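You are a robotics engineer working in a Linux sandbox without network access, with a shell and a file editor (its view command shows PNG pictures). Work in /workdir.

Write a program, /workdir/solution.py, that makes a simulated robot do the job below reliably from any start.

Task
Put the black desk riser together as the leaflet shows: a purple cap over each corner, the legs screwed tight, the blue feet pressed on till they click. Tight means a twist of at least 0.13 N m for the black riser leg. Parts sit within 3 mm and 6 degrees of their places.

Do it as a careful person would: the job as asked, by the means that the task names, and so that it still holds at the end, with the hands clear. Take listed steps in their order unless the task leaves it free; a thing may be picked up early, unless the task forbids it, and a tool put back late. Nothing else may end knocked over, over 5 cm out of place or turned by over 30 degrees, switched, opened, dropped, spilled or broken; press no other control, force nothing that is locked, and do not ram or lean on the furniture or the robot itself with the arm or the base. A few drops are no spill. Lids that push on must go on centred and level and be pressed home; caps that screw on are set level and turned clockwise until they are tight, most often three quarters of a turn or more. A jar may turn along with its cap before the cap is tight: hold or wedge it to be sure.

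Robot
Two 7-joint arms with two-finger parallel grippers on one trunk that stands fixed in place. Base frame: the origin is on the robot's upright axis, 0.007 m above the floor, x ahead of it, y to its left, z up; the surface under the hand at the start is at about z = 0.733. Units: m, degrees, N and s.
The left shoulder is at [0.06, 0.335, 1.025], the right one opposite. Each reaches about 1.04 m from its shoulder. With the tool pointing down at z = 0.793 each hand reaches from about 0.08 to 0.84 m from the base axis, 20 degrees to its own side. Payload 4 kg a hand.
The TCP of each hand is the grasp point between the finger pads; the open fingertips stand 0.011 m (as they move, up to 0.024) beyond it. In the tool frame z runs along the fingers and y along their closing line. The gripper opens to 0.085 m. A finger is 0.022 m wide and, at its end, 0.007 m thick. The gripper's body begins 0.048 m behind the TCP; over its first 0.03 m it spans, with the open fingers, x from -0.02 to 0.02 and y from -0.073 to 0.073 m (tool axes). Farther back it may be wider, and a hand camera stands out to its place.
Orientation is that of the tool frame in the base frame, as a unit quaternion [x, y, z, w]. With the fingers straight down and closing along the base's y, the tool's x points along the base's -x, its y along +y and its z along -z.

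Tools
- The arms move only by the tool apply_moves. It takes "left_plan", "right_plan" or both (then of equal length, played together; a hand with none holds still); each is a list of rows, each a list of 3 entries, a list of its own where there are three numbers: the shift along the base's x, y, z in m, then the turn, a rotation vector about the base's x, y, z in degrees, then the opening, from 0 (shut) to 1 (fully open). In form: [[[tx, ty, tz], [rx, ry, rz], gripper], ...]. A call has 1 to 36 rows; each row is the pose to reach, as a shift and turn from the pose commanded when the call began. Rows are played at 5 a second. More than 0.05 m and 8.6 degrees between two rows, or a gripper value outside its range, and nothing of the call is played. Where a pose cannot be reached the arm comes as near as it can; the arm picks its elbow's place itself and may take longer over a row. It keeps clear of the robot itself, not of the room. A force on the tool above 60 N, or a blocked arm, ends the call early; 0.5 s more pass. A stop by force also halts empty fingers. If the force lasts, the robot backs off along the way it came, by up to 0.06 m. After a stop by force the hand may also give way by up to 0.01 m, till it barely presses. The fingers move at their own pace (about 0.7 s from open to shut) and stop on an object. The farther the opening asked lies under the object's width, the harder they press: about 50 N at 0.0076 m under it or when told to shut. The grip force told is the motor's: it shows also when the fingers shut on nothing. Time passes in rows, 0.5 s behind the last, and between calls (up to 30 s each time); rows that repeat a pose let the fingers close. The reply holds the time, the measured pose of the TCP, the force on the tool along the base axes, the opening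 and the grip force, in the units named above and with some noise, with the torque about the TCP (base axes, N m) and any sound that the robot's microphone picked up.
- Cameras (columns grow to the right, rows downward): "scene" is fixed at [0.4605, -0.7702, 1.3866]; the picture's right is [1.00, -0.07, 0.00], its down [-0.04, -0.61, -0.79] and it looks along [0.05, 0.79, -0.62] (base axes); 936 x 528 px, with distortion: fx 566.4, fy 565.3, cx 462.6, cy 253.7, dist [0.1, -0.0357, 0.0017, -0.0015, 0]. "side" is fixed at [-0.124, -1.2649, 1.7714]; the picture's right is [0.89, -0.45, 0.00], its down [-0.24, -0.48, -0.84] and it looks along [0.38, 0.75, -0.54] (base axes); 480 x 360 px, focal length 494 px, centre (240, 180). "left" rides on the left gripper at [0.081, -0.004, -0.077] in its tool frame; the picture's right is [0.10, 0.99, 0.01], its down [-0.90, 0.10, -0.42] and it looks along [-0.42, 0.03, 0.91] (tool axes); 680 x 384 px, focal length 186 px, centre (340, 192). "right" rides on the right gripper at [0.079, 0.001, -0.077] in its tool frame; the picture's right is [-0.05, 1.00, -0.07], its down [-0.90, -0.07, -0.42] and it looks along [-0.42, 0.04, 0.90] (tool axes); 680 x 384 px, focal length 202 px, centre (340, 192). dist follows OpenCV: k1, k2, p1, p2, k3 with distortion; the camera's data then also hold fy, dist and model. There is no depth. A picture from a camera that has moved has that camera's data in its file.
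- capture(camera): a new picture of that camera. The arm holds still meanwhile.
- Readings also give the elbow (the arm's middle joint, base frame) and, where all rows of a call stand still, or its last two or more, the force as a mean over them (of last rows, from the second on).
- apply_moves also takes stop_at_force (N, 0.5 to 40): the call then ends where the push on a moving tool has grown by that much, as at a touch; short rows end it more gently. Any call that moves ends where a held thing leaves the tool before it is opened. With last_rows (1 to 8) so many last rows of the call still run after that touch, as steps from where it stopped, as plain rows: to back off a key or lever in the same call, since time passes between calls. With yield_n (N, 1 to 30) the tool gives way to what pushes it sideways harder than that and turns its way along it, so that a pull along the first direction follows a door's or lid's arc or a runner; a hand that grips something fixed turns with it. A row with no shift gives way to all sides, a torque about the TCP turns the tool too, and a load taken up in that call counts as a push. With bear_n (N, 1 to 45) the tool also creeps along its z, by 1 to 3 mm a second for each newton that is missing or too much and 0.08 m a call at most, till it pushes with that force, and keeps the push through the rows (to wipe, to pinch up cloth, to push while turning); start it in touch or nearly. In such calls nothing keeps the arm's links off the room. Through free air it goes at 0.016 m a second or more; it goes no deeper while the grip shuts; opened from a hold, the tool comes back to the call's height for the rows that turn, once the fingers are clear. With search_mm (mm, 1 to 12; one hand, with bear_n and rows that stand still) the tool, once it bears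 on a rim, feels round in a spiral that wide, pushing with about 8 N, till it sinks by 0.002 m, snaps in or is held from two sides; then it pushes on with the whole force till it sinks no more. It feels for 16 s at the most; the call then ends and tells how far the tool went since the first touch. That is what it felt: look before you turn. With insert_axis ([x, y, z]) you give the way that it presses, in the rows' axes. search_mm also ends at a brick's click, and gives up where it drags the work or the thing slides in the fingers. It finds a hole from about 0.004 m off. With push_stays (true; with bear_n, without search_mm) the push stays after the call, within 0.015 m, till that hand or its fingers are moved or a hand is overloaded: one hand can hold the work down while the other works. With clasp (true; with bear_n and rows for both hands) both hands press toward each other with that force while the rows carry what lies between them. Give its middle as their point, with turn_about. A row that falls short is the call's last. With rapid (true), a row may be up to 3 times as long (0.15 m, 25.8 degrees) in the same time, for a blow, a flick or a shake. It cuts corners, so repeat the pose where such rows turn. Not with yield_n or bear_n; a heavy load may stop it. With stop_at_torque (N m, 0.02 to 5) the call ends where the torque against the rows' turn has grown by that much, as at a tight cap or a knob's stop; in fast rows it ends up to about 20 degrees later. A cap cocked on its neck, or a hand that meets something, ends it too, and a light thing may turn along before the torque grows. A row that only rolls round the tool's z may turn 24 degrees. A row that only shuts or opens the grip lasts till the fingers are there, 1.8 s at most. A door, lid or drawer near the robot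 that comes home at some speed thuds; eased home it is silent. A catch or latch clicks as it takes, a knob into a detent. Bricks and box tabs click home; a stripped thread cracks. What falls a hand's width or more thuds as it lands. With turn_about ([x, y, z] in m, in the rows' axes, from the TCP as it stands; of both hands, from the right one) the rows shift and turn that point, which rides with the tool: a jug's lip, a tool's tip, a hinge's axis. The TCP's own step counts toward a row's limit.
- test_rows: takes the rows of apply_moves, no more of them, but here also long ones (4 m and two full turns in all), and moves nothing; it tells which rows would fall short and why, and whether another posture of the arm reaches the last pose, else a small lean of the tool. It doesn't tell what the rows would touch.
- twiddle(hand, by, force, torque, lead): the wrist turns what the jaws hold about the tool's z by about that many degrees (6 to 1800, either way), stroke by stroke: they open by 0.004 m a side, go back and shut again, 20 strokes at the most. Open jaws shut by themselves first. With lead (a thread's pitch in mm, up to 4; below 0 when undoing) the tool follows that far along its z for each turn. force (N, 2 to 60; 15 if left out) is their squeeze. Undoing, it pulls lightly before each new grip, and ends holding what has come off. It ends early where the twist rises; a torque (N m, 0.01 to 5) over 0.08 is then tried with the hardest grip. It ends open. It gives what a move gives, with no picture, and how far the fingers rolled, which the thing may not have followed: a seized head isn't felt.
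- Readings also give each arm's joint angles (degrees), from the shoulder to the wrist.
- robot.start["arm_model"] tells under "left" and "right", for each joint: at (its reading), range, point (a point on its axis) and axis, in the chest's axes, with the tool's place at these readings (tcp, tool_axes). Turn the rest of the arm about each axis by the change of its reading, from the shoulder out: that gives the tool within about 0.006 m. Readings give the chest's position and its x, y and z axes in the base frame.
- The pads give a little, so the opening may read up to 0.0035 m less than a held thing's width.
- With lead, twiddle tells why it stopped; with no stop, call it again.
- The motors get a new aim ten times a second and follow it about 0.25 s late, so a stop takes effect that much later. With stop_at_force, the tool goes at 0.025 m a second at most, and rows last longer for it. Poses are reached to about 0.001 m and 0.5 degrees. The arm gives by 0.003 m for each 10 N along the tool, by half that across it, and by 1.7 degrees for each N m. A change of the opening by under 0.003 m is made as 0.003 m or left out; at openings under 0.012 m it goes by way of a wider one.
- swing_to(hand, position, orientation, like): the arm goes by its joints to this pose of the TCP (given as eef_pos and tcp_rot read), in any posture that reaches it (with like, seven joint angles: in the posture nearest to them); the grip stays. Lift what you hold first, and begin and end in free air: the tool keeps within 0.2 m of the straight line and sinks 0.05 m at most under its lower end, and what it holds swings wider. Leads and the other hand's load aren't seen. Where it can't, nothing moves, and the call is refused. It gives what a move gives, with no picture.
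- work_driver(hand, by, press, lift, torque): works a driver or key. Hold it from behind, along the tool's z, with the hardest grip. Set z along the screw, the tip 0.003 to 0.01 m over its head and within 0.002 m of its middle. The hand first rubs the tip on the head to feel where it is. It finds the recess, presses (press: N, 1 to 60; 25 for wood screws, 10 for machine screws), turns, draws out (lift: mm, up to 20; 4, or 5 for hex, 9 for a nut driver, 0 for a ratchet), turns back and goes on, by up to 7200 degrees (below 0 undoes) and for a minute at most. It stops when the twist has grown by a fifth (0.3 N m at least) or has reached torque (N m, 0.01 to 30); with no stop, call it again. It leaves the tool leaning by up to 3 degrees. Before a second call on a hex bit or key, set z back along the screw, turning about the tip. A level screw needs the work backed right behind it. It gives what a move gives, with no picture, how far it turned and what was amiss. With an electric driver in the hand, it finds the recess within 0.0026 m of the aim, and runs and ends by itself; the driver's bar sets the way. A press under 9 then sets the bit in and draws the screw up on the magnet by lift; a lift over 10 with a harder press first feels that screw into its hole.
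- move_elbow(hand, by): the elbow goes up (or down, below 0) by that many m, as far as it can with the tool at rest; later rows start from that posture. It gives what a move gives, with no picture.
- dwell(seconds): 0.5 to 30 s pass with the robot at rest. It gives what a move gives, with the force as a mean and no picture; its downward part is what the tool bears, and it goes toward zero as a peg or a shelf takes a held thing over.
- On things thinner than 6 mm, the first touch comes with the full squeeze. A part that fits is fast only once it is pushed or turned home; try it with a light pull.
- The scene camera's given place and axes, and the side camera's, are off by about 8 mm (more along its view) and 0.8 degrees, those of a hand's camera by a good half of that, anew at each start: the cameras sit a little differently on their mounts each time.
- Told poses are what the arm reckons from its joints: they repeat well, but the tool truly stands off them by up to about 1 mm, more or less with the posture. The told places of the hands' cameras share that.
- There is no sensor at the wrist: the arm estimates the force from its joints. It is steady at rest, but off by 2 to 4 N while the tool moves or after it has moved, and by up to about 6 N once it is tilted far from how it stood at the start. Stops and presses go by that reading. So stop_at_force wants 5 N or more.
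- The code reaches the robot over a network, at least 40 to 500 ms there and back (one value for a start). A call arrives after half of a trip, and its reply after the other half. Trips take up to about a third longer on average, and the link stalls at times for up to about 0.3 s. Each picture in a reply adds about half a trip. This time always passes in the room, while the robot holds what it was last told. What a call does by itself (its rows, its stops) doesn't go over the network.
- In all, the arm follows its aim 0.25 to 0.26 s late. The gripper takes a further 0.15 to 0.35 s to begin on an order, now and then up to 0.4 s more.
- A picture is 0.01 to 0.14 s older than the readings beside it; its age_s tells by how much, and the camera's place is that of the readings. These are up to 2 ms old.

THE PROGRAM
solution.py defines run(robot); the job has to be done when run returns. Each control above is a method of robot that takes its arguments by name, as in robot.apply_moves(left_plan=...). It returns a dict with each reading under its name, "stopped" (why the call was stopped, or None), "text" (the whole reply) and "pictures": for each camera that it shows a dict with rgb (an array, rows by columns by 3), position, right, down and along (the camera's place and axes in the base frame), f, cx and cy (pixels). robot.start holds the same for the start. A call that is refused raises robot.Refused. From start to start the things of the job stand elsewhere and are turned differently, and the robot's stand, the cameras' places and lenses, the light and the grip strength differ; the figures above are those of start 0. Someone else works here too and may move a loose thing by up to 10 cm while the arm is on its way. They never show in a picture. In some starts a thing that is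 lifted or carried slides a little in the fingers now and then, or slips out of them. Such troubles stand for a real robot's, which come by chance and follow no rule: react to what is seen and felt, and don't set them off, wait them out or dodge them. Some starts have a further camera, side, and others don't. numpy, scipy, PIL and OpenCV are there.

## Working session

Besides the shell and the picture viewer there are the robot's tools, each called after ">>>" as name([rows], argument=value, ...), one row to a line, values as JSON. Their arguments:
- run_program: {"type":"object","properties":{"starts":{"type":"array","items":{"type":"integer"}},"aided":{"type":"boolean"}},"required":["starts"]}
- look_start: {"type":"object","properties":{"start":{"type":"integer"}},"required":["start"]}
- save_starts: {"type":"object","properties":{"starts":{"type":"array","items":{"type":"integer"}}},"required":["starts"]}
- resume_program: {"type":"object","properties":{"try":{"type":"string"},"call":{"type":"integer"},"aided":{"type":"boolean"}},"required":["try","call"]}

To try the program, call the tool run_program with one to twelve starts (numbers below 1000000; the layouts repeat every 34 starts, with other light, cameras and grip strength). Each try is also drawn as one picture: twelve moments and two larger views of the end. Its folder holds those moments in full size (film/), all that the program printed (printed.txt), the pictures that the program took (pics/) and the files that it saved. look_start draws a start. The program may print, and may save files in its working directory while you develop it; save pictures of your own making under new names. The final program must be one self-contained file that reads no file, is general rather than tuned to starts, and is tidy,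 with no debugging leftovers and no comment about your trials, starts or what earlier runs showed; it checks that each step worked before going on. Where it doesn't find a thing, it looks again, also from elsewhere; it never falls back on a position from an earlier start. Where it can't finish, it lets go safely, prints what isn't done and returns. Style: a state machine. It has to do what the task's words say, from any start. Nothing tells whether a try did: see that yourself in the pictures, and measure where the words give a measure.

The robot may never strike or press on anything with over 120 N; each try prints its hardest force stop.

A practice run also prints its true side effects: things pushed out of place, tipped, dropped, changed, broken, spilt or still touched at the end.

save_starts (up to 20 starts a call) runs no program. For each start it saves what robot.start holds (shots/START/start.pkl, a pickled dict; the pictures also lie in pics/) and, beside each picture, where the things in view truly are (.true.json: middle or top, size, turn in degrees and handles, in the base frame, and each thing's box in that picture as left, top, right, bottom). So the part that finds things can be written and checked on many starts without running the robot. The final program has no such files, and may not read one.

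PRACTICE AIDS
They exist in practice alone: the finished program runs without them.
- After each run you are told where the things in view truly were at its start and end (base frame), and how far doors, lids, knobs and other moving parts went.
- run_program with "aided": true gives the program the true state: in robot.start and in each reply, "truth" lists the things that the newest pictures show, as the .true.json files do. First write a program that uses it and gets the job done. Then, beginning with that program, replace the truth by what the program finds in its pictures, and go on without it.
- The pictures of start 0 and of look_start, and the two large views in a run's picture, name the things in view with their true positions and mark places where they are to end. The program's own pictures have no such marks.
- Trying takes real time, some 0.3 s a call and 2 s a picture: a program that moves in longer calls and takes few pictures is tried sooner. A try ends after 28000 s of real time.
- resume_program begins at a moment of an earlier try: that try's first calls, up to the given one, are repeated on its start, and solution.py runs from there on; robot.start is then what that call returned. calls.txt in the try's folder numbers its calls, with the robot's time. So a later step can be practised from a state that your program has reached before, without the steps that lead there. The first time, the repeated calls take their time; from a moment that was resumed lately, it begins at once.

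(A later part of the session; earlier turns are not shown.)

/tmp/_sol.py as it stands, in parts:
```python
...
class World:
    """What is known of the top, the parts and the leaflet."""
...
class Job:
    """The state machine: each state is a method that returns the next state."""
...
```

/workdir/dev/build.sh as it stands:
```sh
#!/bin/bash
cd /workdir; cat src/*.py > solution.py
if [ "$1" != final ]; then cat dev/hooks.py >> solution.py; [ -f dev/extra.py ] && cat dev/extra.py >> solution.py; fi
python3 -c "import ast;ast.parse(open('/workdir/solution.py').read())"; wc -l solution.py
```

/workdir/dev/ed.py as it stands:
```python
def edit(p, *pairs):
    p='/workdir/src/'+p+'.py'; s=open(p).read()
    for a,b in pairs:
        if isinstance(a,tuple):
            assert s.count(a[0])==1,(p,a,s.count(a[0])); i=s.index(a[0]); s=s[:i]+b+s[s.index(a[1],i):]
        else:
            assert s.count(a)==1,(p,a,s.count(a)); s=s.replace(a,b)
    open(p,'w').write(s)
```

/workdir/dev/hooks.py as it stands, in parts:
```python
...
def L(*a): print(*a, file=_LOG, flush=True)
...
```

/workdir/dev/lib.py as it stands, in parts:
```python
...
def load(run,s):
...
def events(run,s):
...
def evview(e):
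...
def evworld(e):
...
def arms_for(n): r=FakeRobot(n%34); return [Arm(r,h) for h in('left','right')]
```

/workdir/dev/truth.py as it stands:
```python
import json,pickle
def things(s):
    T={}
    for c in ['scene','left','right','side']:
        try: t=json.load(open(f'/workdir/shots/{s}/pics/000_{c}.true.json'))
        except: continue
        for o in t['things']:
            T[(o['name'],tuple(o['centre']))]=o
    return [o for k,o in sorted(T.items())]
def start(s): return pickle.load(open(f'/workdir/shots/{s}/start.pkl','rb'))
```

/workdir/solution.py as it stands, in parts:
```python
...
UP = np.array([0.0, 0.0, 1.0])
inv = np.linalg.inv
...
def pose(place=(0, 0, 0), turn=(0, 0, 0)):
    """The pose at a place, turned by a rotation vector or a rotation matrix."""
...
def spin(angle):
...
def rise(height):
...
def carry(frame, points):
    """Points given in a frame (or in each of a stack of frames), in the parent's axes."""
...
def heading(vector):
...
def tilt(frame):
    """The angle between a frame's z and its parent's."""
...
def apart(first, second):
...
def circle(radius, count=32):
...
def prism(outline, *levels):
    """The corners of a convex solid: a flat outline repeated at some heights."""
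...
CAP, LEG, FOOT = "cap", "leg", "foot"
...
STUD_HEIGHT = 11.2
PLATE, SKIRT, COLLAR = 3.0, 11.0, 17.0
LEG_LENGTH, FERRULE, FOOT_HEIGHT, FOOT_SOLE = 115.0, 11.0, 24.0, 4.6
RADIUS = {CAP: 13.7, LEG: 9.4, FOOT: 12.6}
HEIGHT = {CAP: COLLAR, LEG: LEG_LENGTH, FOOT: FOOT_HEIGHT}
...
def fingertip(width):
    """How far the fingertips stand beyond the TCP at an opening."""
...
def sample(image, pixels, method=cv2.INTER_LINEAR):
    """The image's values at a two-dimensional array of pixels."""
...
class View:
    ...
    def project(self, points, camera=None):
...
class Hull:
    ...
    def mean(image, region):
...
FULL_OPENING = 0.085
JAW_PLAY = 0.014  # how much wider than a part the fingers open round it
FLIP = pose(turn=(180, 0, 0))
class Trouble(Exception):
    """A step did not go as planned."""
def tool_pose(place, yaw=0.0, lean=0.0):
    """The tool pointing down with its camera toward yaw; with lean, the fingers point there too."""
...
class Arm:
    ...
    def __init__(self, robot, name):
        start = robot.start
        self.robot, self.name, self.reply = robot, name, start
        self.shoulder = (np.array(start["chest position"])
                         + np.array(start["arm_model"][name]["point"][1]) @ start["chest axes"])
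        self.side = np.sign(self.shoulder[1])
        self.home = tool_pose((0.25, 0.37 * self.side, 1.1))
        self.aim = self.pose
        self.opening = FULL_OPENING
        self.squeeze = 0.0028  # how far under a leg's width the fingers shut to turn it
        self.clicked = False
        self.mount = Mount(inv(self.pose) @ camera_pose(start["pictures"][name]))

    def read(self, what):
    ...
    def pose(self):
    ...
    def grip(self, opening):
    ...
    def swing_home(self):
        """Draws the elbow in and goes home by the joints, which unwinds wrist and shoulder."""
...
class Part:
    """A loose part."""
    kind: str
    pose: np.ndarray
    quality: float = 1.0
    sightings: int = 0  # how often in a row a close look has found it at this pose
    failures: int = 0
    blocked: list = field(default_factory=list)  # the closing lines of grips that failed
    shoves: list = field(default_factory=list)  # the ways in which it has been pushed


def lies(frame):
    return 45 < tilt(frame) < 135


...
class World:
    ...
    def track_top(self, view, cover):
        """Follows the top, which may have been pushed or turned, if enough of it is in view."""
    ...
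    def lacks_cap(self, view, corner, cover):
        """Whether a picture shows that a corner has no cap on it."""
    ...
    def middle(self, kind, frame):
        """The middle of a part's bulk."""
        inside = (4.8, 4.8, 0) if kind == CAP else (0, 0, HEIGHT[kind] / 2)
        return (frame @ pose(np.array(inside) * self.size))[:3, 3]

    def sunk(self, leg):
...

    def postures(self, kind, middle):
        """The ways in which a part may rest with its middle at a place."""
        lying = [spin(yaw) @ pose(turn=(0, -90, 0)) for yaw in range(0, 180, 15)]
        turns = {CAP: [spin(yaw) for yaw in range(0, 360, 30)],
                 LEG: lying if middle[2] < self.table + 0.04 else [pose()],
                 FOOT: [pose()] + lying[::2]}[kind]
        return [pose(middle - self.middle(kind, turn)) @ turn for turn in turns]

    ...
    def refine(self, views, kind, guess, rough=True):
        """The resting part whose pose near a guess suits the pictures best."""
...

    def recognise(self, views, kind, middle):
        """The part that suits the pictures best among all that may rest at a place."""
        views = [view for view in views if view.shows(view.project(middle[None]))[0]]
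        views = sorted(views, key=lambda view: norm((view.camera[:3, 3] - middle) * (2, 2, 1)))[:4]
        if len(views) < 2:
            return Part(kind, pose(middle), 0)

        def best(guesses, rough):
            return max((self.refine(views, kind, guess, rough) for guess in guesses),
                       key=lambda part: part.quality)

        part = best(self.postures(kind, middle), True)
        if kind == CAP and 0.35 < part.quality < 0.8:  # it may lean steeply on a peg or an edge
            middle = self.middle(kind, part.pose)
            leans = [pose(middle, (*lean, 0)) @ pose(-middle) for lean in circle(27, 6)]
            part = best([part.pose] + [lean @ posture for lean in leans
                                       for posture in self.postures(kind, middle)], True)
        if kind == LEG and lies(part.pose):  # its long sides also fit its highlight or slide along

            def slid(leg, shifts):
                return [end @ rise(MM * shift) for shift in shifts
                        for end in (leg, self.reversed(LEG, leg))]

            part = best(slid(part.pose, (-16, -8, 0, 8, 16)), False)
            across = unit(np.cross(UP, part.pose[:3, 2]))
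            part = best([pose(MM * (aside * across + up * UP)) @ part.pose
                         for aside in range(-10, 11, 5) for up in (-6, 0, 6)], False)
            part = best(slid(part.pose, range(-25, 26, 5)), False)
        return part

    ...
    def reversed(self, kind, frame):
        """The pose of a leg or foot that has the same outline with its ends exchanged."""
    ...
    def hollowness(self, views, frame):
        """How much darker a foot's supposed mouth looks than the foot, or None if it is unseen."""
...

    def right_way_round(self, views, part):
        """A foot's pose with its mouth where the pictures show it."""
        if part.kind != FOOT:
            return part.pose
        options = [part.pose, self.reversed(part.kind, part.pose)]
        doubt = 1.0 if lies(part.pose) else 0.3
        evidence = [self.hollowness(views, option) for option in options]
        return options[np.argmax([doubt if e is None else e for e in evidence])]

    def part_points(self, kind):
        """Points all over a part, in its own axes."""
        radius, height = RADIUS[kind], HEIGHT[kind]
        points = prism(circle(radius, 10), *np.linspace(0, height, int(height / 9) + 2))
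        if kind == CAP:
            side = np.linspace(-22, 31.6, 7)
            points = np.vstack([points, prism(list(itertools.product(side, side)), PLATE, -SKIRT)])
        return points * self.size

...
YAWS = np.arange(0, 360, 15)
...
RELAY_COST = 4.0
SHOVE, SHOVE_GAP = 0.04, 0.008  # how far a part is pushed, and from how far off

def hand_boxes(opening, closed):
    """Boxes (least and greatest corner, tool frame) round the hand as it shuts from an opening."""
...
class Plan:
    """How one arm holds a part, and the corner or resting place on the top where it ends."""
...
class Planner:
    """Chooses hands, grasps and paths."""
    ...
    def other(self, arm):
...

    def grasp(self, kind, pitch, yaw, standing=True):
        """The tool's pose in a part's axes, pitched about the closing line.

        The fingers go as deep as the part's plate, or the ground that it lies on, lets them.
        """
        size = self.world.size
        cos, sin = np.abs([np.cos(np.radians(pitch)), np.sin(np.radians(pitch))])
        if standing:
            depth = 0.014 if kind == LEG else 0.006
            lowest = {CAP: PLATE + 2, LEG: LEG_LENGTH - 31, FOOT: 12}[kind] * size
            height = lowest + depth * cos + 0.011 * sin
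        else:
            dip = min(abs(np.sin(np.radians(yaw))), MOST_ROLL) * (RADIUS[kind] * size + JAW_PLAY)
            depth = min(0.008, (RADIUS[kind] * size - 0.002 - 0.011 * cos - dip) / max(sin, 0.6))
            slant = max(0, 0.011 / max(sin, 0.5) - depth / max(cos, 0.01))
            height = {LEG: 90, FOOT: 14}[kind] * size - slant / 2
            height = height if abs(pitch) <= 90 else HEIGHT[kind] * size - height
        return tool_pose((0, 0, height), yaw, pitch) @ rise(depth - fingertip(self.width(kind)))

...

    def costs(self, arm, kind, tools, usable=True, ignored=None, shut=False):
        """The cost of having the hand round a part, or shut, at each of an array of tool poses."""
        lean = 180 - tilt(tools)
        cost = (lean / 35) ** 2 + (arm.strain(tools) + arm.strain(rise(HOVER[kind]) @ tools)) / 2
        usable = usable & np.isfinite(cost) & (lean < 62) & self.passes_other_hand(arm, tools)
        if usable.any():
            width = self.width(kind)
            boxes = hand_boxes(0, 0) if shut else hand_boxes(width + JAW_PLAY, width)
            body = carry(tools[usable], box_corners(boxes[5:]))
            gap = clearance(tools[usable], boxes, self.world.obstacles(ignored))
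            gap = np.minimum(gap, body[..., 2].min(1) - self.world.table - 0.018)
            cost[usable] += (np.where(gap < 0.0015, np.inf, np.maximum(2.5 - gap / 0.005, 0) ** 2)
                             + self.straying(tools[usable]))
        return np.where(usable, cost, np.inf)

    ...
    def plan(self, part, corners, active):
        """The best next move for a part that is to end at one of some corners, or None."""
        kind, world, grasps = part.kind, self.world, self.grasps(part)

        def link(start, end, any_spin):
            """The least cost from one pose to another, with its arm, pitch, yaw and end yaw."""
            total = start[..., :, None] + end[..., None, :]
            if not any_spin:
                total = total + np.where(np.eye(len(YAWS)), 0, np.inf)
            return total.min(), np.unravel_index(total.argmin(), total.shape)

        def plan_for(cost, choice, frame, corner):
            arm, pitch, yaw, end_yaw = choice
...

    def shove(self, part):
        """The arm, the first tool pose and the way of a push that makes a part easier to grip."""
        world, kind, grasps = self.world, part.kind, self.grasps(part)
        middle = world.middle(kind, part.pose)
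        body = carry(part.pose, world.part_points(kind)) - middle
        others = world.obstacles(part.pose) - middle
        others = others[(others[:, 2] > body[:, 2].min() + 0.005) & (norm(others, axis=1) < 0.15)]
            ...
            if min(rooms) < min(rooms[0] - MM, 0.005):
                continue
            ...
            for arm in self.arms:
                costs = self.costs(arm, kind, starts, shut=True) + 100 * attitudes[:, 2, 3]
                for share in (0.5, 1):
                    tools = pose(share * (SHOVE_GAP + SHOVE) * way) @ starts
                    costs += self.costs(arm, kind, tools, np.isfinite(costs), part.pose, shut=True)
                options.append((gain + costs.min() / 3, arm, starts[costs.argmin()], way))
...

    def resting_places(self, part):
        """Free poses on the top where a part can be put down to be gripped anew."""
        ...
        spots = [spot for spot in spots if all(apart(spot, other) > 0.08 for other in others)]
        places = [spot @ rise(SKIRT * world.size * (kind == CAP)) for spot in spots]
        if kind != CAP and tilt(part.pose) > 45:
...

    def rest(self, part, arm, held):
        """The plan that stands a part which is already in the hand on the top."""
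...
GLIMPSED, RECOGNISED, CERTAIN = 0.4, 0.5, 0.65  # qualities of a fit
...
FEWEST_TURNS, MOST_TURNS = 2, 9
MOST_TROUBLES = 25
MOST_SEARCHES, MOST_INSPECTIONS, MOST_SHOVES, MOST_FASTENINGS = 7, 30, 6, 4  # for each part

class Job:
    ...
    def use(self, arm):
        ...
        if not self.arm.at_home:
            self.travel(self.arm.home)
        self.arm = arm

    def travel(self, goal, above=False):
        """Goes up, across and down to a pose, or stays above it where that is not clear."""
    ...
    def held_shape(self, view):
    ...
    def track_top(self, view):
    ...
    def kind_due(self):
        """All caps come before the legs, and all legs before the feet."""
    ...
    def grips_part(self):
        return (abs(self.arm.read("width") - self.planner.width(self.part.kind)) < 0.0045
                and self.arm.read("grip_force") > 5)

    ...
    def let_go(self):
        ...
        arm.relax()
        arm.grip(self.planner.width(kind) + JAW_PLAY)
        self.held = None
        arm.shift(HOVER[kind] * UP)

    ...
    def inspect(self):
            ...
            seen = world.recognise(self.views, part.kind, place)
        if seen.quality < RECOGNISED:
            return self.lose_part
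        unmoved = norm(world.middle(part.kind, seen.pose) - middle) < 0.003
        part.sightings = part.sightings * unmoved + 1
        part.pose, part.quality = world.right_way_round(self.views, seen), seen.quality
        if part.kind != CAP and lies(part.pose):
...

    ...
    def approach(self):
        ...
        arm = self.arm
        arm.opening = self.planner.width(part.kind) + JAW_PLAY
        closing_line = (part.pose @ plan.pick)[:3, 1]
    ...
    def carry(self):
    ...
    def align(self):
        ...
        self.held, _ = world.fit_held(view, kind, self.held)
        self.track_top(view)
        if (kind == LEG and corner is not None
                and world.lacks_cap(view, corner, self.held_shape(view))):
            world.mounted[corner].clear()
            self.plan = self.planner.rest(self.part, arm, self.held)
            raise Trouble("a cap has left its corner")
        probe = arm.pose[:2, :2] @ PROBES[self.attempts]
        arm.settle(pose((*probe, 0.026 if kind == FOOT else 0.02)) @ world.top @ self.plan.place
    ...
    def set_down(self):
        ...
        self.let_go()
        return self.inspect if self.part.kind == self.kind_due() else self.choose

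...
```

```bash
cd /workdir && cat > /tmp/e.py <<'EOF'
exec(open('/workdir/dev/ed.py').read())
edit('b_shapes',
('''PLATE, SKIRT, COLLAR = 3.0, 11.0, 17.0
''','''PLATE, SKIRT, COLLAR = 3.0, 11.0, 17.0
CAP_SIDE, CAP_MIDDLE = 53.6, np.array([4.8, 4.8, 0])
'''))
edit('e_world',
('''    shoves: list = field(default_factory=list)  # the ways in which it has been pushed
''','''    shoves: list = field(default_factory=list)  # the ways in which it has been pushed

    @property
    def upturned_cap(self):
        return self.kind == CAP and tilt(self.pose) > 60
'''),
('''        inside = (4.8, 4.8, 0) if kind == CAP else (0, 0, HEIGHT[kind] / 2)
        return (frame @ pose(np.array(inside) * self.size))[:3, 3]
''','''        inside = CAP_MIDDLE if kind == CAP else HEIGHT[kind] / 2 * UP
        return (frame @ pose(inside * self.size))[:3, 3]
'''),
('''    def postures(self, kind, middle):''','''    def postures(self, kind, middle, upturned):'''),
('''        turns = {CAP: [spin(yaw) for yaw in range(0, 360, 30)],''',
 '''        turns = {CAP: [spin(yaw) @ (FLIP if upturned else pose()) for yaw in range(0, 360, 30)],'''),
('''    def recognise(self, views, kind, middle):''','''    def recognise(self, views, kind, middle, upturned=False):'''),
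('''best(self.postures(kind, middle), True)''','''best(self.postures(kind, middle, upturned), True)'''),
('''for posture in self.postures(kind, middle)], True)''','''for posture in self.postures(kind, middle, upturned)], True)'''),
(('''    def right_way_round(''','''    def part_points('''),
'''    def shows_underside(self, views, frame):
        """Whether a cap looks plain where its collar should be."""
        rings = carry(frame, np.array([prism(circle(r), PLATE) for r in (6, 9, 12, 15)]) * self.size)
        shades = [sample(view.brightness, view.project(rings)) for view in views]
        return np.mean([np.ptp(np.percentile(shade, [15, 85])) for shade in shades]) < 0.33

    def right_way_round(self, views, part):
        """The same part with a cap's collar or a foot's mouth where the pictures show it."""
        if part.kind == CAP and self.shows_underside(views, part.pose):
            upturned = self.recognise(views, CAP, self.middle(CAP, part.pose), upturned=True)
            return upturned if upturned.quality > part.quality - 0.03 else part
        if part.kind != FOOT:
            return part
        options = [part.pose, self.reversed(FOOT, part.pose)]
        doubt = 1.0 if lies(part.pose) else 0.3
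        evidence = [self.hollowness(views, option) for option in options]
        return Part(FOOT, options[np.argmax([doubt if e is None else e for e in evidence])],
                    part.quality)

'''))
edit('f_planner',
('''SHOVE, SHOVE_GAP =''','''TIPPING = 70  # from this tilt a cap that stands on its open edge tips upright
SHOVE, SHOVE_GAP ='''),
('''    def grasp(self, kind, pitch''','''    def grip_width(self, part):
        return CAP_SIDE * self.world.size if part.upturned_cap else self.width(part.kind)

    def grasp(self, kind, pitch'''),
('''    def costs(self, arm, kind, tools, usable=True, ignored=None, shut=False):
        """The cost of having the hand round a part, or shut, at each of an array of tool poses."""
''','''    def costs(self, arm, kind, tools, usable=True, ignored=None, width=None):
        """The cost of having the hand round a part, or another width, at an array of poses."""
'''),
('''            width = self.width(kind)
            boxes = hand_boxes(0, 0) if shut else hand_boxes(width + JAW_PLAY, width)
''','''            width = self.width(kind) if width is None else width
            boxes = hand_boxes(width + JAW_PLAY * (width > 0), width)
'''),
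('starts, shut=True)','starts, width=0)'),('part.pose, shut=True)','part.pose, width=0)'),
('''        kind, world, grasps = part.kind, self.world, self.grasps(part)

        def link(''','''        if part.upturned_cap:
            return self.turn_over(part)
        kind, world, grasps = part.kind, self.world, self.grasps(part)

        def link('''),
('''    def shove(self, part):''','''    def turn_over(self, part):
        """The best next move for a cap that lies on its collar, or None.

        It is taken by its sides and leant on its open edge until it tips upright. Where no hand
        can do that, it is first laid down turned to suit.
        """
        world, size, width = self.world, self.world.size, self.grip_width(part)
        spots = np.reshape([spot @ spin(yaw) for spot in self.free_spots(part) for yaw in YAWS],
                           (-1, 4, 4))
        moves, costs = [], []
        for arm, skirt, pitch in itertools.product(self.arms, np.eye(3)[:2], range(120, 211, 5)):
            grasp = (tool_pose((CAP_MIDDLE + 18 * skirt - 2 * UP) * size, heading(skirt), -pitch)
                     @ rise(0.008 - fingertip(width)))
            on_edge = (pose(-20 * size * skirt, TIPPING * np.cross(skirt, UP))
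                       @ pose((CAP_SIDE / 2 * skirt - CAP_MIDDLE) * size))
            frames = np.vstack([[part.pose], spots @ rise(COLLAR * size) @ FLIP, spots @ on_edge])
            cost = self.costs(arm, CAP, frames @ grasp, ignored=part.pose, width=width)
            cost[0] += sum(10 * ((part.pose @ grasp)[:3, 1] @ line) ** 8 for line in part.blocked)
            moves.append((arm, grasp, inv(world.top) @ frames[1:]))
            costs.append(cost)
        here, laid, leant = np.split(np.array(costs), [1, 1 + len(spots)], axis=1)
        onward = np.min(laid + leant.min(1, keepdims=True, initial=np.inf), axis=0)
        total = here + np.hstack([laid + onward + RELAY_COST, leant])
        if np.isinf(total.min(initial=np.inf)):
            return None
        move, end = np.unravel_index(total.argmin(), total.shape)
        arm, grasp, places = moves[move]
        return Plan(total.min(), arm, grasp, places[end], None)

    def shove(self, part):'''),
(('''    def resting_places(''','''        places = [spot @ rise(SKIRT'''),
'''    def free_spots(self, part):
        """Poses on the top's face that no other loose part is near."""
        others = [other.pose for other in self.world.loose if other is not part]
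        spots = [self.world.top @ pose(np.array([x, y, 0]) * self.world.size)
                 for x, y in [(0, -50), (-45, -45), (45, -45), (0, 10)]]
        return [spot for spot in spots if all(apart(spot, other) > 0.08 for other in others)]

    def resting_places(self, part):
        """Free poses on the top where a part can be put down to be gripped anew."""
        world, kind, spots = self.world, part.kind, self.free_spots(part)
'''))
edit('g_job',
('''MOST_TROUBLES = 25
''','''MOST_TROUBLES = 25
'''),
('''            self.travel(self.arm.home)
''','''            self.travel(self.arm.porch)
            self.arm.swing_home()
'''),
('''- self.planner.width(self.part.kind)) < 0.0045''','''- self.planner.grip_width(self.part)) < 0.0045'''),
('''        arm.grip(self.planner.width(kind) + JAW_PLAY)
        self.held = None''','''        arm.grip(max(arm.read("width"), self.planner.width(kind)) + JAW_PLAY)
        self.held = None'''),
('''        if seen.quality < RECOGNISED:
            return self.lose_part''','''        seen = world.right_way_round(self.views, seen)
        if seen.quality < RECOGNISED:
            return self.lose_part'''),
('''world.right_way_round(self.views, seen), seen.quality''','''seen.pose, seen.quality'''),
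('''arm.opening = self.planner.width(part.kind) + JAW_PLAY''','''arm.opening = self.planner.grip_width(part) + JAW_PLAY'''),
('''        self.track_top(view)
        if (kind == LEG and corner is not None
                and world.lacks_cap(view, corner, self.held_shape(view))):
            world.mounted[corner].clear()
            self.plan = self.planner.rest(self.part, arm, self.held)
            raise Trouble("a cap has left its corner")
''','''        if corner is not None:
            self.track_top(view)
            if kind == LEG and world.lacks_cap(view, corner, self.held_shape(view)):
                world.mounted[corner].clear()
                self.plan = self.planner.rest(self.part, arm, self.held)
                raise Trouble("a cap has left its corner")
'''),
('''        return self.inspect if self.part.kind == self.kind_due() else self.choose''',
'''        if self.part.upturned_cap or self.part.kind != self.kind_due():
            return self.search
        return self.inspect'''))
edit('d_arm',
('''        self.aim = self.pose
        self.opening = FULL_OPENING''','''        self.porch = pose((0.12, 0, 0)) @ self.home  # nearer home, rows swing the elbow outward
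        self.aim = self.pose
        self.opening = FULL_OPENING'''))
EOF
python3 /tmp/e.py && dev/build.sh final && awk 'length>100' solution.py; cat > /tmp/t.py <<'EOF'
exec(open('/workdir/dev/lib.py').read())
import copy
np.set_printoptions(precision=0)
E=events(27,2069)
for i,e in list(enumerate(E)):
    if e['state']=='approach' and e['call']>261 and i%2:
        W=evworld(e); V=[evview(x) for x in E[i-2:i]]
        p=W.recognise(V,CAP,W.middle(CAP,e['part'][1])); q=W.right_way_round(V,p)
        print(e['call'],'%.2f -> %.2f'%(p.quality,q.quality),q.pose[:3,3]*1000,'tilt %.0f'%tilt(q.pose),'check %.2f'%W.refine([evview(e)],CAP,q.pose,rough=False).quality)
D=pickle.load(open('/workdir/dev/worlds.pkl','rb')); rng=np.random.default_rng(0)
for s in sorted(D)[::2]:
    out=[]
    for n in range(3):
        W=evworld(copy.deepcopy(D[s])); arms=arms_for(s); P=Planner(W,arms); p=[p for p in W.loose if p.kind==CAP][n]
        c=p.pose[:3,3]+.006*UP if n<2 else (W.top@pose((rng.uniform(-.08,.08),rng.uniform(-.06,.06),.017)))[:3,3]
        p.pose=pose(c,(0,0,rng.uniform(0,360)))@FLIP; o=''; t=time.time()
        for k in range(4):
            pl=P.plan(p,[0],arms[0])
            if pl is None: o+='NONE'; break
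            a=180-tilt(p.pose@pl.pick); p.pose=W.top@pl.place
            o+='%s %.0f/%.0f c%.0f'%(pl.arm.name[0],a,180-tilt(p.pose@pl.pick),pl.cost)
            if tilt(p.pose)<90: break
            o+=' > '
        out.append(o)
    print(s,' | '.join(out),'%.1fs'%(time.time()-t))
EOF
python3 /tmp/t.py
```

```text
1932 solution.py
        rings = carry(frame, np.array([prism(circle(r), PLATE) for r in (6, 9, 12, 15)]) * self.size)
276 0.77 -> 0.89 [ 654. -106.  778.] tilt 177 check 0.87
295 0.75 -> 0.82 [ 654. -106.  778.] tilt 175 check 0.91
307 0.77 -> 0.84 [ 654. -106.  778.] tilt 178 check 0.85
324 0.76 -> 0.78 [ 654. -106.  778.] tilt 177 check 0.94
353 0.73 -> 0.87 [683. -77. 778.] tilt 177 check 0.95
374 0.77 -> 0.85 [683. -77. 778.] tilt 178 check 0.85
393 0.76 -> 0.83 [683. -77. 778.] tilt 178 check 0.89
422 0.76 -> 0.86 [682. -77. 776.] tilt 180 check 0.80
525 0.74 -> 0.82 [683. -77. 778.] tilt 179 check 0.86
543 0.76 -> 0.88 [683. -77. 778.] tilt 178 check 0.89
0 l 0/0 c10 > l 60/50 c6 | l 0/0 c10 > l 60/50 c6 | r 60/50 c8 3.0s
2 l 55/55 c8 | l 55/55 c7 | r 0/0 c11 > r 60/50 c6 5.7s
4 r 0/0 c12 > r 60/50 c7 | l 0/0 c12 > r 60/50 c7 | l 0/0 c12 > r 60/50 c7 6.0s
6 l 60/50 c9 | l 5/5 c12 > l 60/50 c7 | l 60/50 c7 2.6s
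8 l 0/0 c11 > l 60/50 c7 | l 0/0 c12 > l 60/50 c7 | r 60/50 c7 2.6s
10 l 0/0 c10 > l 60/50 c6 | r 55/55 c6 | r 60/50 c7 2.9s
12 l 0/0 c11 > r 60/50 c7 | l 0/0 c11 > r 60/50 c7 | l 60/50 c7 1.9s
14 l 0/0 c12 > l 60/50 c7 | l 0/0 c12 > l 60/50 c7 | r 60/50 c7 2.9s
16 l 15/15 c12 > l 60/50 c7 | l 0/0 c11 > l 60/50 c7 | l 55/55 c9 2.9s
18 l 0/0 c10 > r 60/50 c6 | l 0/0 c10 > r 60/50 c6 | l 60/50 c7 2.9s
23 l 55/55 c7 | l 0/0 c11 > l 60/50 c7 | r 60/50 c7 2.7s
26 l 20/20 c12 > l 60/50 c6 | l 55/55 c8 | r 0/0 c11 > r 60/50 c6 4.2s
28 l 0/0 c10 > r 60/50 c6 | l 15/15 c12 > r 60/50 c6 | l 60/50 c8 2.6s
31 l 10/10 c12 > l 60/50 c7 | l 5/5 c12 > l 60/50 c7 | r 0/0 c11 > r 60/50 c7 5.9s
```

```bash
cd /workdir && cat > /tmp/e.py <<'EOF'
exec(open('/workdir/dev/ed.py').read())
edit('e_world',
('''        rings = carry(frame, np.array([prism(circle(r), PLATE) for r in (6, 9, 12, 15)]) * self.size)
        shades = [sample(view.brightness, view.project(rings)) for view in views]
''','''        rings = np.array([prism(circle(radius), PLATE) for radius in (6, 9, 12, 15)]) * self.size
        shades = [sample(view.brightness, view.project(carry(frame, rings))) for view in views]
'''))
import textwrap
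s=open('/workdir/src/f_planner.py').read(); f=textwrap.dedent(s[s.index('    def turn_over('):s.index('    def shove(')])
for a,b in [('def turn_over','def _flip'),('range(120, 211, 5)','range(-30, 61, 5)'),('- 2 * UP) * size, heading(skirt), -pitch','+ 7 * UP) * size, heading(-skirt), pitch'),('TIPPING *','114 *'),('rise(COLLAR * size) @ FLIP','rise(SKIRT * size)')]:
    assert a in f,a; f=f.replace(a,b)
open('/workdir/dev/extra_flip.py','w').write(open('/workdir/dev/extra0.py').read()+'\n'+f+'''
_F = dict(done=set(), on=False, lack=True)
_pl = Planner.plan
def plan(P, part, corners, active):
    _F['on'] = part.kind == CAP and len(corners) in (4, 2) and len(corners) not in _F['done'] and not part.upturned_cap
    p = _F['on'] and _flip(P, part)
    if not p:
        _F['on'] = False; return _pl(P, part, corners, active)
    if tilt(p.place) > 90: _F['done'].add(len(corners))
    L('   FLIP plan', p.cost, tilt(p.place)); return p
Planner.plan = plan
_gw = Planner.grip_width
Planner.grip_width = lambda P, part: CAP_SIDE * P.world.size if _F['on'] else _gw(P, part)
_lc = World.lacks_cap
def lacks_cap(*a):
    r = _F['lack'] or _lc(*a); _F['lack'] = False; return r
World.lacks_cap = lacks_cap
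def reach_leg(j): return j.finish
Job.reach_leg = reach_leg
MOST_TROUBLES = 8
''')
EOF
python3 /tmp/e.py && cp dev/extra_flip.py dev/extra.py && dev/build.sh
```

```text
2070 solution.py
```

>>> run_program(starts=[29,8,27,12], aided=true)

```text
start 29: the program ran to its end; ended at 1227 s after 553 calls; force stops 0; side effects: none; picture: runs/030_start29/film.png
truly, at the start (base frame, m): black riser top middle [0.683, -0.039, 0.757], turned -82.0 degrees; purple corner cap middle [0.513, 0.317, 0.759], turned 123.0 degrees; purple corner cap middle [0.756, 0.393, 0.763], turned 160.0 degrees; purple corner cap middle [0.718, 0.293, 0.768], turned -2.0 degrees; purple corner cap middle [0.504, 0.189, 0.759], turned 176.0 degrees; black riser leg middle [0.736, -0.291, 0.814], turned 110.0 degrees; blue foot middle [0.631, 0.145, 0.766], turned 92.0 degrees; black riser leg middle [0.752, -0.401, 0.814], turned -49.0 degrees; blue foot middle [0.864, -0.05, 0.757], turned -71.0 degrees; black riser leg middle [0.639, -0.297, 0.814], turned -107.0 degrees; blue foot middle [0.697, -0.303, 0.767], turned -54.0 degrees; black riser leg middle [0.658, -0.368, 0.814], turned -95.0 degrees; blue foot middle [0.526, -0.255, 0.767], turned -17.0 degrees; corner cap board middle [0.668, 0.248, 0.759], turned -80.0 degrees; leg board middle [0.673, -0.341, 0.754], turned -82.0 degrees
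truly, at the end (base frame, m): black riser top middle [0.684, -0.039, 0.757], turned -82.0 degrees; purple corner cap middle [0.672, -0.036, 0.773], turned 152.0 degrees; purple corner cap middle [0.542, -0.06, 0.759], turned -61.0 degrees; purple corner cap middle [0.585, 0.081, 0.76], turned 97.0 degrees; purple corner cap middle [0.744, 0.103, 0.76], turned 8.0 degrees; black riser leg middle [0.736, -0.291, 0.814], turned 110.0 degrees; blue foot middle [0.631, 0.145, 0.766], turned 92.0 degrees; black riser leg middle [0.752, -0.401, 0.814], turned -49.0 degrees; blue foot middle [0.864, -0.05, 0.757], turned -71.0 degrees; black riser leg middle [0.639, -0.297, 0.814], turned -107.0 degrees; blue foot middle [0.697, -0.303, 0.767], turned -54.0 degrees; black riser leg middle [0.658, -0.368, 0.814], turned -95.0 degrees; blue foot middle [0.526, -0.255, 0.767], turned -17.0 degrees
pick_up: the fingers miss the cap
approach: something is in the way beside the cap
shove: no hand can take the cap
shove: no hand can take the cap
shove: no hand can take the cap
shove: no hand can take the cap
shove: no hand can take the cap
shove: no hand can take the cap
Not done: 2 corner(s) without a cap; 4 corner(s) without a leg; 4 corner(s) without a foot

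start 8: the program ran to its end; ended at 1564 s after 790 calls; force stops 0; side effects: none; picture: runs/030_start8/film.png
truly, at the start (base frame, m): black riser top middle [0.625, -0.054, 0.75], turned -78.0 degrees; purple corner cap middle [0.472, 0.256, 0.762], turned -58.0 degrees; purple corner cap middle [0.74, 0.318, 0.752], turned -4.0 degrees; purple corner cap middle [0.729, 0.204, 0.751], turned 156.0 degrees; purple corner cap middle [0.585, 0.295, 0.761], turned 16.0 degrees; black riser leg middle [0.651, -0.281, 0.803], turned -94.0 degrees; blue foot middle [0.44, 0.308, 0.758], turned -80.0 degrees; black riser leg middle [0.674, -0.392, 0.803], turned 24.0 degrees; blue foot middle [0.738, 0.104, 0.75], turned -136.0 degrees; black riser leg middle [0.572, -0.301, 0.803], turned -96.0 degrees; blue foot middle [0.504, -0.491, 0.75], turned 28.0 degrees; black riser leg middle [0.582, -0.398, 0.803], turned 46.0 degrees; blue foot middle [0.561, -0.453, 0.759], turned 148.0 degrees; corner cap board middle [0.556, 0.225, 0.752], turned -78.0 degrees; leg board middle [0.609, -0.347, 0.747], turned -76.0 degrees
truly, at the end (base frame, m): black riser top middle [0.625, -0.054, 0.75], turned -78.0 degrees; purple corner cap middle [0.677, -0.042, 0.765], turned 46.0 degrees; purple corner cap middle [0.624, -0.106, 0.765], turned -80.0 degrees; purple corner cap middle [0.528, 0.052, 0.753], turned 102.0 degrees; purple corner cap middle [0.672, 0.08, 0.753], turned 12.0 degrees; black riser leg middle [0.651, -0.281, 0.803], turned -94.0 degrees; blue foot middle [0.44, 0.308, 0.758], turned -80.0 degrees; black riser leg middle [0.674, -0.392, 0.803], turned 24.0 degrees; blue foot middle [0.738, 0.104, 0.75], turned -136.0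 degrees; black riser leg middle [0.572, -0.301, 0.803], turned -96.0 degrees; blue foot middle [0.504, -0.491, 0.75], turned 28.0 degrees; black riser leg middle [0.582, -0.398, 0.803], turned 46.0 degrees; blue foot middle [0.561, -0.453, 0.759], turned 148.0 degrees
pick_up: the fingers miss the cap
pick_up: the fingers miss the cap
A cap is not where it was.
pick_up: the fingers miss the cap
A cap is not where it was.
approach: something is in the way beside the cap
A cap is not where it was.
pick_up: the fingers miss the cap
A cap is not where it was.
pick_up: the fingers miss the cap
pick_up: the fingers miss the cap
A cap is not where it was.
Not done: 2 corner(s) without a cap; 4 corner(s) without a leg; 4 corner(s) without a foot

start 27: the program ran to its end; ended at 694 s after 432 calls; force stops 0; side effects: none; picture: runs/030_start27/film.png
truly, at the start (base frame, m): black riser top middle [0.513, 0.148, 0.744], turned -81.0 degrees; purple corner cap middle [0.343, 0.452, 0.751], turned 22.0 degrees; purple corner cap middle [0.308, 0.339, 0.743], turned -137.0 degrees; purple corner cap middle [0.645, 0.509, 0.751], turned -2.0 degrees; purple corner cap middle [0.571, 0.418, 0.756], turned 12.0 degrees; black riser leg middle [0.627, -0.088, 0.803], turned -115.0 degrees; blue foot middle [0.628, 0.427, 0.754], turned 90.0 degrees; black riser leg middle [0.654, -0.19, 0.803], turned 170.0 degrees; blue foot middle [0.482, 0.542, 0.754], turned -25.0 degrees; black riser leg middle [0.533, -0.139, 0.803], turned 171.0 degrees; blue foot middle [0.68, -0.053, 0.754], turned -7.0 degrees; black riser leg middle [0.569, -0.245, 0.803], turned 96.0 degrees; blue foot middle [0.429, -0.298, 0.744], turned -106.0 degrees; corner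 cap board middle [0.497, 0.456, 0.747], turned -97.0 degrees; leg board middle [0.577, -0.177, 0.741], turned -74.0 degrees
truly, at the end (base frame, m): black riser top middle [0.513, 0.149, 0.744], turned -81.0 degrees; purple corner cap middle [0.411, 0.27, 0.748], turned 99.0 degrees; purple corner cap middle [0.614, 0.028, 0.748], turned -81.0 degrees; purple corner cap middle [0.453, 0.003, 0.748], turned -171.0 degrees; purple corner cap middle [0.574, 0.296, 0.748], turned 9.0 degrees; black riser leg middle [0.627, -0.088, 0.803], turned -115.0 degrees; blue foot middle [0.628, 0.427, 0.754], turned 90.0 degrees; black riser leg middle [0.654, -0.19, 0.803], turned 170.0 degrees; blue foot middle [0.482, 0.542, 0.754], turned -25.0 degrees; black riser leg middle [0.461, 0.14, 0.806], turned 90.0 degrees; blue foot middle [0.68, -0.053, 0.754], turned -7.0 degrees; black riser leg middle [0.457, 0.008, 0.813], turned 136.0 degrees; blue foot middle [0.429, -0.298, 0.744], turned -106.0 degrees; corner cap board middle [0.497, 0.456, 0.747], turned -97.0 degrees
align: a cap has left its corner
Not done: 3 corner(s) without a leg; 4 corner(s) without a foot; a leg that is not known to be fast

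start 12: the program ran to its end; ended at 1646 s after 655 calls; force stops 0; side effects: riser corner on the floor; picture: runs/030_start12/film.png
truly, at the start (base frame, m): black riser top middle [0.699, 0.154, 0.741], turned -78.0 degrees; purple corner cap middle [0.469, 0.505, 0.747], turned -73.0 degrees; purple corner cap middle [0.449, 0.378, 0.753], turned -13.0 degrees; purple corner cap middle [0.567, 0.483, 0.754], turned 92.0 degrees; purple corner cap middle [0.659, 0.345, 0.753], turned -165.0 degrees; black riser leg middle [0.805, -0.137, 0.794], turned 155.0 degrees; blue foot middle [0.734, 0.529, 0.742], turned 35.0 degrees; black riser leg middle [0.849, -0.225, 0.794], turned 2.0 degrees; blue foot middle [0.779, 0.421, 0.742], turned 57.0 degrees; black riser leg middle [0.747, -0.117, 0.794], turned 61.0 degrees; blue foot middle [0.583, -0.293, 0.742], turned 143.0 degrees; black riser leg middle [0.757, -0.207, 0.794], turned -107.0 degrees; blue foot middle [0.698, -0.277, 0.75], turned 179.0 degrees; corner cap board middle [0.572, 0.402, 0.745], turned -79.0 degrees
truly, at the end (base frame, m): black riser top middle [0.699, 0.154, 0.741], turned -78.0 degrees; purple corner cap middle [0.601, 0.258, 0.745], turned 103.0 degrees; purple corner cap middle [0.709, 0.153, 0.757], turned -65.0 degrees; purple corner cap middle [0.746, 0.289, 0.745], turned 12.0 degrees; purple corner cap middle [-0.063, 0.528, 0.005], turned -139.0 degrees; black riser leg middle [0.805, -0.137, 0.794], turned 155.0 degrees; blue foot middle [0.734, 0.529, 0.742], turned 35.0 degrees; black riser leg middle [0.849, -0.225, 0.794], turned 2.0 degrees; blue foot middle [0.779, 0.421, 0.742], turned 57.0 degrees; black riser leg middle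 [0.747, -0.117, 0.794], turned 61.0 degrees; blue foot middle [0.583, -0.293, 0.742], turned 143.0 degrees; black riser leg middle [0.757, -0.207, 0.794], turned -107.0 degrees; blue foot middle [0.698, -0.277, 0.75], turned 179.0 degrees
A cap is not where it was.
A cap is not where it was.
pick_up: the fingers miss the cap
A cap is not where it was.
A cap is not where it was.
A cap is not where it was.
A cap is not where it was.
A cap is not where it was.
Not done: 2 corner(s) without a cap; 4 corner(s) without a leg; 4 corner(s) without a foot
```

```bash
cd /workdir && f() { grep -E "FLIP|plan |recognise|TROUBLE|width|held q|^shove|^search|stock cap.*(tilt [4-9][0-9]|tilt 1[0-9][0-9])|^release" runs/030_start$1/dev.txt | sed -E 's/ pick \[.*//; s/ \[[-0-9. ]{30,}\]//; s/ t [0-9]+ real.*//; s/corner None //; s/ +/ /g' | cut -c1-100 | head -$2 | tr '\n' ';'; echo; echo; }; f 27 40; f 29 62; f 8 62
```

```text
 recognise q0.86 [308.8 345.4 738.1] tilt 15 err [ 0.3 0.2 -0.1] tilt 15/15 yaw 0; FLIP plan 5.9852013136286395 114.00000000000001; width 57.2 of 29.1 44.2; held q0.86 [0.9 0.4 0.2] [-0.2 0.5 0.2] err [-1.3 -0.4 -0.6] tilt 114/112 yaw -1;search cap call 89; recognise q0.82 [499.3 219.2 762.7] tilt 4 err [-0.4 0.3 7.4] tilt 4/180 yaw -90; recognise q0.90 [500.3 218.9 762.7] tilt 179 err [0.5 0.1 0.4] tilt 179/180 yaw 0; plan 10.6 left pitch 180; width 57.2 of 29.1 44.6; held q0.82 [ 0.3 -0.2 -0. ] [-0. -0. 0.1] err [-0.9 0.4 -0.8] tilt 180/179 yaw -0;search cap call 140; recognise q0.88 [341. 445.6 747.5] tilt 11 err [ 0.3 -0.1 0.6] tilt 11/11 yaw -0; plan 0.3 left corner 2 pitch 10; width 28.8 of 29.1 45.1; held q0.73 [-0.1 -0.4 0.1] [ 0.1 0.1 -0.1] err [-0.7 0.9 0.3] tilt 0/0 yaw -0;release cap call 186; recognise q0.78 [566.4 411.8 753. ] tilt 1 err [-0.7 -0.1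 0.1] tilt 1/0 yaw -0; plan -0.1 left corner 1 pitch 10; width 28.8 of 29.1 44.6; held q0.76 [-0. -0.6 -0.1] [0.2 0.1 0.1] err [ 0.1 -0.1 -0.2] tilt 0/0 yaw 0;release cap call 211; recognise q0.84 [639.8 504.4 747.1] tilt 10 err [ 0.2 -0.3 0. ] tilt 10/10 yaw -0; plan -0.2 left corner 3 pitch 10; width 30.4 of 29.1 44.6; held q0.78 [-0.1 -0.2 -0.1] [-0.1 0.2 0. ] err [-0.2 -0.9 -0.3] tilt 0/1 yaw 0;release cap call 240; recognise q0.75 [461.9 139.7 758.1] tilt 8 err [-0.2 0.2 1.4] tilt 8/180 yaw -91; recognise q0.89 [461.9 139.4 762.3] tilt 179 err [-0.1 0.3 0.1] tilt 179/180 yaw -0; plan 6.8 right pitch 120; width 57.2 of 29.1 44.4; held q0.93 [0.4 0.2 0.3] [ 0. 0.1 -0. ] err [-0.6 -0.2 0.6] tilt 70/70 yaw -1;search cap call 278; recognise q0.89 [474.9 125.2 756.3] tilt 1 err [-0.1 -0.3 0.6] tilt 1/0 yaw 0; plan -0.1 left corner 0 pitch 10; width 30.4 of 29.1 45.2; held q0.79 [0.1 0.1 0.2] [ 0. -0. -0.1] err [-0.3 0.5 0.1] tilt 0/1 yaw -0;release cap call 320; recognise q0.98 [ 533.7 -139.6 740.6] tilt 0 err [ 0.7 -0.6 -1.2] tilt 0/0; plan 0.0 left corner 0 pitch 0; width 20.0 of 20.0 44.5;

 recognise q0.94 [519.4 314.5 756.3] tilt 1 err [-0.5 -1. 0.4] tilt 1/0 yaw -0; FLIP plan 12.464612347267405 0.0; width 56.1 of 28.6 89.6; held q0.84 [0.1 0.3 0.5] [0. 0.2 0. ] err [-0.7 -0.1 -0.6] tilt 0/1 yaw 0; recognise q0.84 [629. 0.5 768.3] tilt 2 err [-1.1 -0.6 -0.6] tilt 2/0 yaw -0; FLIP plan 8.641317936829678 114.00000000000001; width 56.1 of 28.6 89.9; held q0.86 [-0. -0.3 0.6] [ 0.2 0.1 -0.3] err [-0.3 0.5 -0.5] tilt 114/114 yaw -0;search cap call 115; recognise q0.87 [509.3 193. 756.3] tilt 1 err [-0.2 -0.6 0.2] tilt 1/0 yaw -0; plan -0.0 left corner 1 pitch 10; width 29.7 of 28.6 92.6; held q0.72 [-0.1 0.2 0.4] [-0.1 0. 0.2] err [ 0.5 0.9 -0.1] tilt 0/1 yaw 0;release cap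 call 162; recognise q0.76 [580.4 4.9 786.6] tilt 25 err [ 3.6 3.5 13.6] tilt 25/156 yaw -95; recognise q0.86 [578.2 2.5 779.1] tilt 155 err [-0.3 -1. 0.3] tilt 155/156 yaw -0;shove cap call 173; recognise q0.77 [606.4 3. 781.5] tilt 21 err [3.5 2.7 9.3] tilt 21/156 yaw -94; recognise q0.88 [604.9 1.8 778.7] tilt 156 err [-0.1 0. -0. ] tilt 156/156 yaw 0;shove cap call 184; recognise q0.71 [622.3 -31.3 786.3] tilt 25 err [ 2.9 4.5 13.2] tilt 25/156 yaw -96; recognise q0.87 [620.4 -34.1 779. ] tilt 155 err [-0.5 -0.4 0.2] tilt 155/156 yaw -0;shove cap call 195; recognise q0.71 [645.8 -6.9 786.7] tilt 24 err [ 3. 4.2 13.6] tilt 24/156 yaw -95; recognise q0.85 [644. -9.5 779.1] tilt 155 err [-0.3 -0.6 0.3] tilt 155/156 yaw -0;shove cap call 206; recognise q0.32 [647.9 -24.5 786.8] tilt 8 err [ 8.7 -14.9 15.6] tilt 8/152 yaw 177; recognise q0.91 [643.3 -16.5 778.5] tilt 152 err [ 0.1 -0.1 -1.3] tilt 152/152 yaw -0;shove cap call 215; recognise q0.78 [653.1 -5. 782. ] tilt 23 err [ 0.3 5.2 11.6] tilt 23/156 yaw 180; plan 0.5 left corner 2 pitch 10; TROUBLE Trouble('the fingers miss the cap'); recognise q0.86 [712.3 287.4 764.1] tilt 0 err [-0.5 -0.7 -0.7] tilt 0/0 yaw 0; plan -0.1 left corner 2 pitch 10; width 29.7 of 28.6 92.3; held q0.73 [-0.4 1.4 1. ] [-1.6 -1.3 2. ] err [-0.3 -0.9 -1. ] tilt 2/0 yaw 2;release cap call 267; recognise q0.89 [760.9 394.7 756.7] tilt 21 err [-0.3 -0.3 -1. ] tilt 21/21 yaw 0; FLIP plan 5.128699244793669 114.00000000000001; width 56.1 of 28.6 89.4; held q0.86 [0.3 0.3 0.6] [ 0. 0.1 -0.1] err [-1. 0.3 -1.2] tilt 114/114 yaw -0;search cap call 301; recognise q0.76 [ 565.1 -136.5 773.8] tilt 24 err [-1.9 -6.2 12.8] tilt 24/156 yaw -95; recognise q0.81 [ 565.9 -133.9 767.5] tilt 152 err [-0.2 -0.9 0.5] tilt 152/156 yaw 0; plan 12.2 right pitch 180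; TROUBLE Trouble('something is in the way beside the cap'); recognise q0.80 [661.1 -11.6 785.9] tilt 25 err [ 1.2 5.2 12.9] tilt 25/156 yaw -94; recognise q0.89 [660.4 -15. 778.9] tilt 155 err [ 0.1 -0.9 0.1] tilt 155/156 yaw 1;shove cap call 344; recognise q0.71 [679.7 -38.9 781.1] tilt 17 err [1.4 2.7 9. ] tilt 17/156 yaw -93; recognise q0.81 [678.2 -39.8 778.6] tilt 155 err [-0.2 -0.6 -0.2] tilt 155/156 yaw 0;shove cap call 358; recognise q0.82 [710.7 -49.9 786.1] tilt 25 err [-1.8 5.4 13. ] tilt 25/156 yaw -95; recognise q0.82 [711.3 -53. 779.4] tilt 154 err [-0.6 -0.3 0.5] tilt 154/156 yaw 1;shove cap call 372; recognise q0.71 [690.7 -63.2 785.4] tilt 24 err [ 0.5 5.6 12.4] tilt 24/156 yaw -96; recognise q0.83 [690.2 -66.4 778.5] tilt 155 err [-0.2 -0.4 -0.3] tilt 155/156 yaw -0;shove cap call 386; recognise q0.79 [690.9 -32.5 787.1] tilt 25 err [ 0.8 5.2 14. ] tilt 25/156 yaw -96; recognise q0.87 [690.5 -35.8 779.1] tilt 155 err [ 0.1 -0.7 0.3] tilt 155/156 yaw -0;shove cap call 401; recognise q0.70 [657.8 -46.4 779.9] tilt 15 err [-0.8 2.9 7.1] tilt 15/152 yaw -94;

 recognise q0.85 [466.1 257.1 760.3] tilt 1 err [ 0.5 -0.3 1.2] tilt 1/0 yaw -1; FLIP plan 10.865498313336605 114.00000000000001; width 51.6 of 26.3 90.6; held q0.87 [-0. 0.1 0.1] [-0. 0. -0.1] err [-0.1 0.5 -0.2] tilt 114/113 yaw 1;search cap call 90; recognise q0.91 [582.8 289. 759.7] tilt 3 err [ 1. -0.2 1.2] tilt 3/2 yaw -0; plan 0.0 left corner 1 pitch 10; width 26.7 of 26.3 94.6; held q0.75 [-0.3 -0.3 -0.1] [ 0.1 -0.1 0.1] err [ 1.3 -0.7 0.6] tilt 0/2 yaw 0;release cap call 137; recognise q0.83 [566.8 -11.3 777.6] tilt 24 err [ 4.7 1.6 12.6] tilt 24/156 yaw -95; recognise q0.92 [563.8 -12.8 771.3] tilt 155 err [-0.4 -1.1 1. ] tilt 155/156 yaw 0;shove cap call 147; recognise q0.74 [601.8 -24. 778.1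] tilt 36 err [ 7.6 -0.9 11.6] tilt 36/143 yaw -91; recognise q0.87 [597.4 -23.7 771.8] tilt 143 err [-0.3 -0.4 0.7] tilt 143/143 yaw 0;shove cap call 156; recognise q0.69 [608.6 -46.6 770.8] tilt 21 err [4.6 0.8 6. ] tilt 21/143 yaw -179; recognise q0.91 [609.1 -56.7 772.2] tilt 143 err [ 0.3 -1. 1.1] tilt 143/143 yaw 0;shove cap call 168; recognise q0.73 [644.7 -32.7 772.4] tilt 37 err [ 8. 0.5 11.4] tilt 37/143 yaw 0; plan 3.8 right corner 2 pitch 30; TROUBLE Trouble('the fingers miss the cap'); recognise q0.89 [734.4 205.2 747.5] tilt 22 err [ 0.8 -0.7 1.6] tilt 22/22 yaw -0; plan 1.6 left corner 2 pitch 20; width 25.9 of 26.3 94.6; held q0.48 [-1.1 1.2 2.1] [-0.3 -4.7 0.7] err [ 2. -0.2 -0.6] tilt 4/3 yaw -1;release cap call 222; recognise q0.81 [735.7 312.8 750.5] tilt 1 err [ 0.7 -0.9 1.3] tilt 1/0 yaw 0; FLIP plan 16.312568217590425 0.0; width 51.6 of 26.3 91.4; held q0.82 [-0.5 1. -0.2] [ 0.2 -0.5 -0. ] err [ 0.9 -0.9 1.6] tilt 1/2 yaw -0; recognise q0.78 [ 587.7 -107. 762.2] tilt 1 err [ 0.2 -0.6 1. ] tilt 1/0 yaw -1; FLIP plan 12.984661034464331 114.00000000000001; width 51.6 of 26.3 90.3; held q0.90 [-1.1 -0.3 -0.3] [-0.3 -0.5 0.4] err [-1.2 0.4 -0.2] tilt 114/114 yaw 0;search cap call 289; recognise q0.74 [567. -66.1 765.1] tilt 6 err [-0.3 -0.6 4.3] tilt 6/180 yaw -0; recognise q0.77 [558. -68.6 767.8] tilt 178 err [-0.3 -1.3 0.7] tilt 178/180 yaw -0; plan 12.8 left pitch 180; width 52.1 of 26.3 90.3; held q0.61 [ 0.5 0.1 -0.6] [ 1. 6.1 -0.9] err [ 2.1 -0.6 3.2] tilt 174/176 yaw 1;search cap call 339; recognise q0.79 [ 587.4 -103.9 773.7] tilt 2 err [-0.3 1.8 12.5] tilt 2/180 yaw -90; recognise q0.75 [ 587.8 -104.7 768.4] tilt 175 err [0.3 0.7 1.8] tilt 175/180 yaw 1; plan -0.2 right corner 3 pitch 10; TROUBLE Trouble('the fingers miss the cap'); recognise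 q0.72 [645. -32.2 771.8] tilt 38 err [ 8.5 0.9 11. ] tilt 38/143 yaw -0; recognise q0.89 [633.1 -34. 771.4] tilt 143 err [ 0.2 -0.1 0.3] tilt 143/143 yaw 0;shove cap call 383; recognise q0.73 [631.2 -70.4 774.3] tilt 30 err [3.7 0.2 8.1] tilt 30/143 yaw -93; recognise q0.85 [630.9 -70.5 772. ] tilt 143 err [-0.2 0. 0.9] tilt 143/143 yaw 0;shove cap call 394; recognise q0.71 [660.9 -91.1 781.3] tilt 38 err [ 6.6 -6. 14.8] tilt 38/143 yaw -89; recognise q0.72 [657. -87.3 772.5] tilt 144 err [-0.4 -1. 1.4] tilt 144/143 yaw 0;shove cap call 409; recognise q0.75 [684.5 -63.2 773.8] tilt 27 err [ 3.4 -0.4 8.1] tilt 27/143 yaw -91; recognise q0.86 [684. -64.2 771.9] tilt 142 err [-0.3 0.1 0.7] tilt 142/143 yaw -0;shove cap call 424; recognise q0.24 [648.2 -58.5 771.1] tilt 10 err [-32.4 1.7 8.3] tilt 10/156 yaw -62;search cap call 438; recognise q0.79 [ 587.7 -103.6 774.6] tilt 2 err [-0. 2. 13.4] tilt 2/180 yaw -90; recognise q0.71 [ 578.9 -105.8 772.4] tilt 172 err [0.1 1.9 4.8] tilt 172/180 yaw 90;
```

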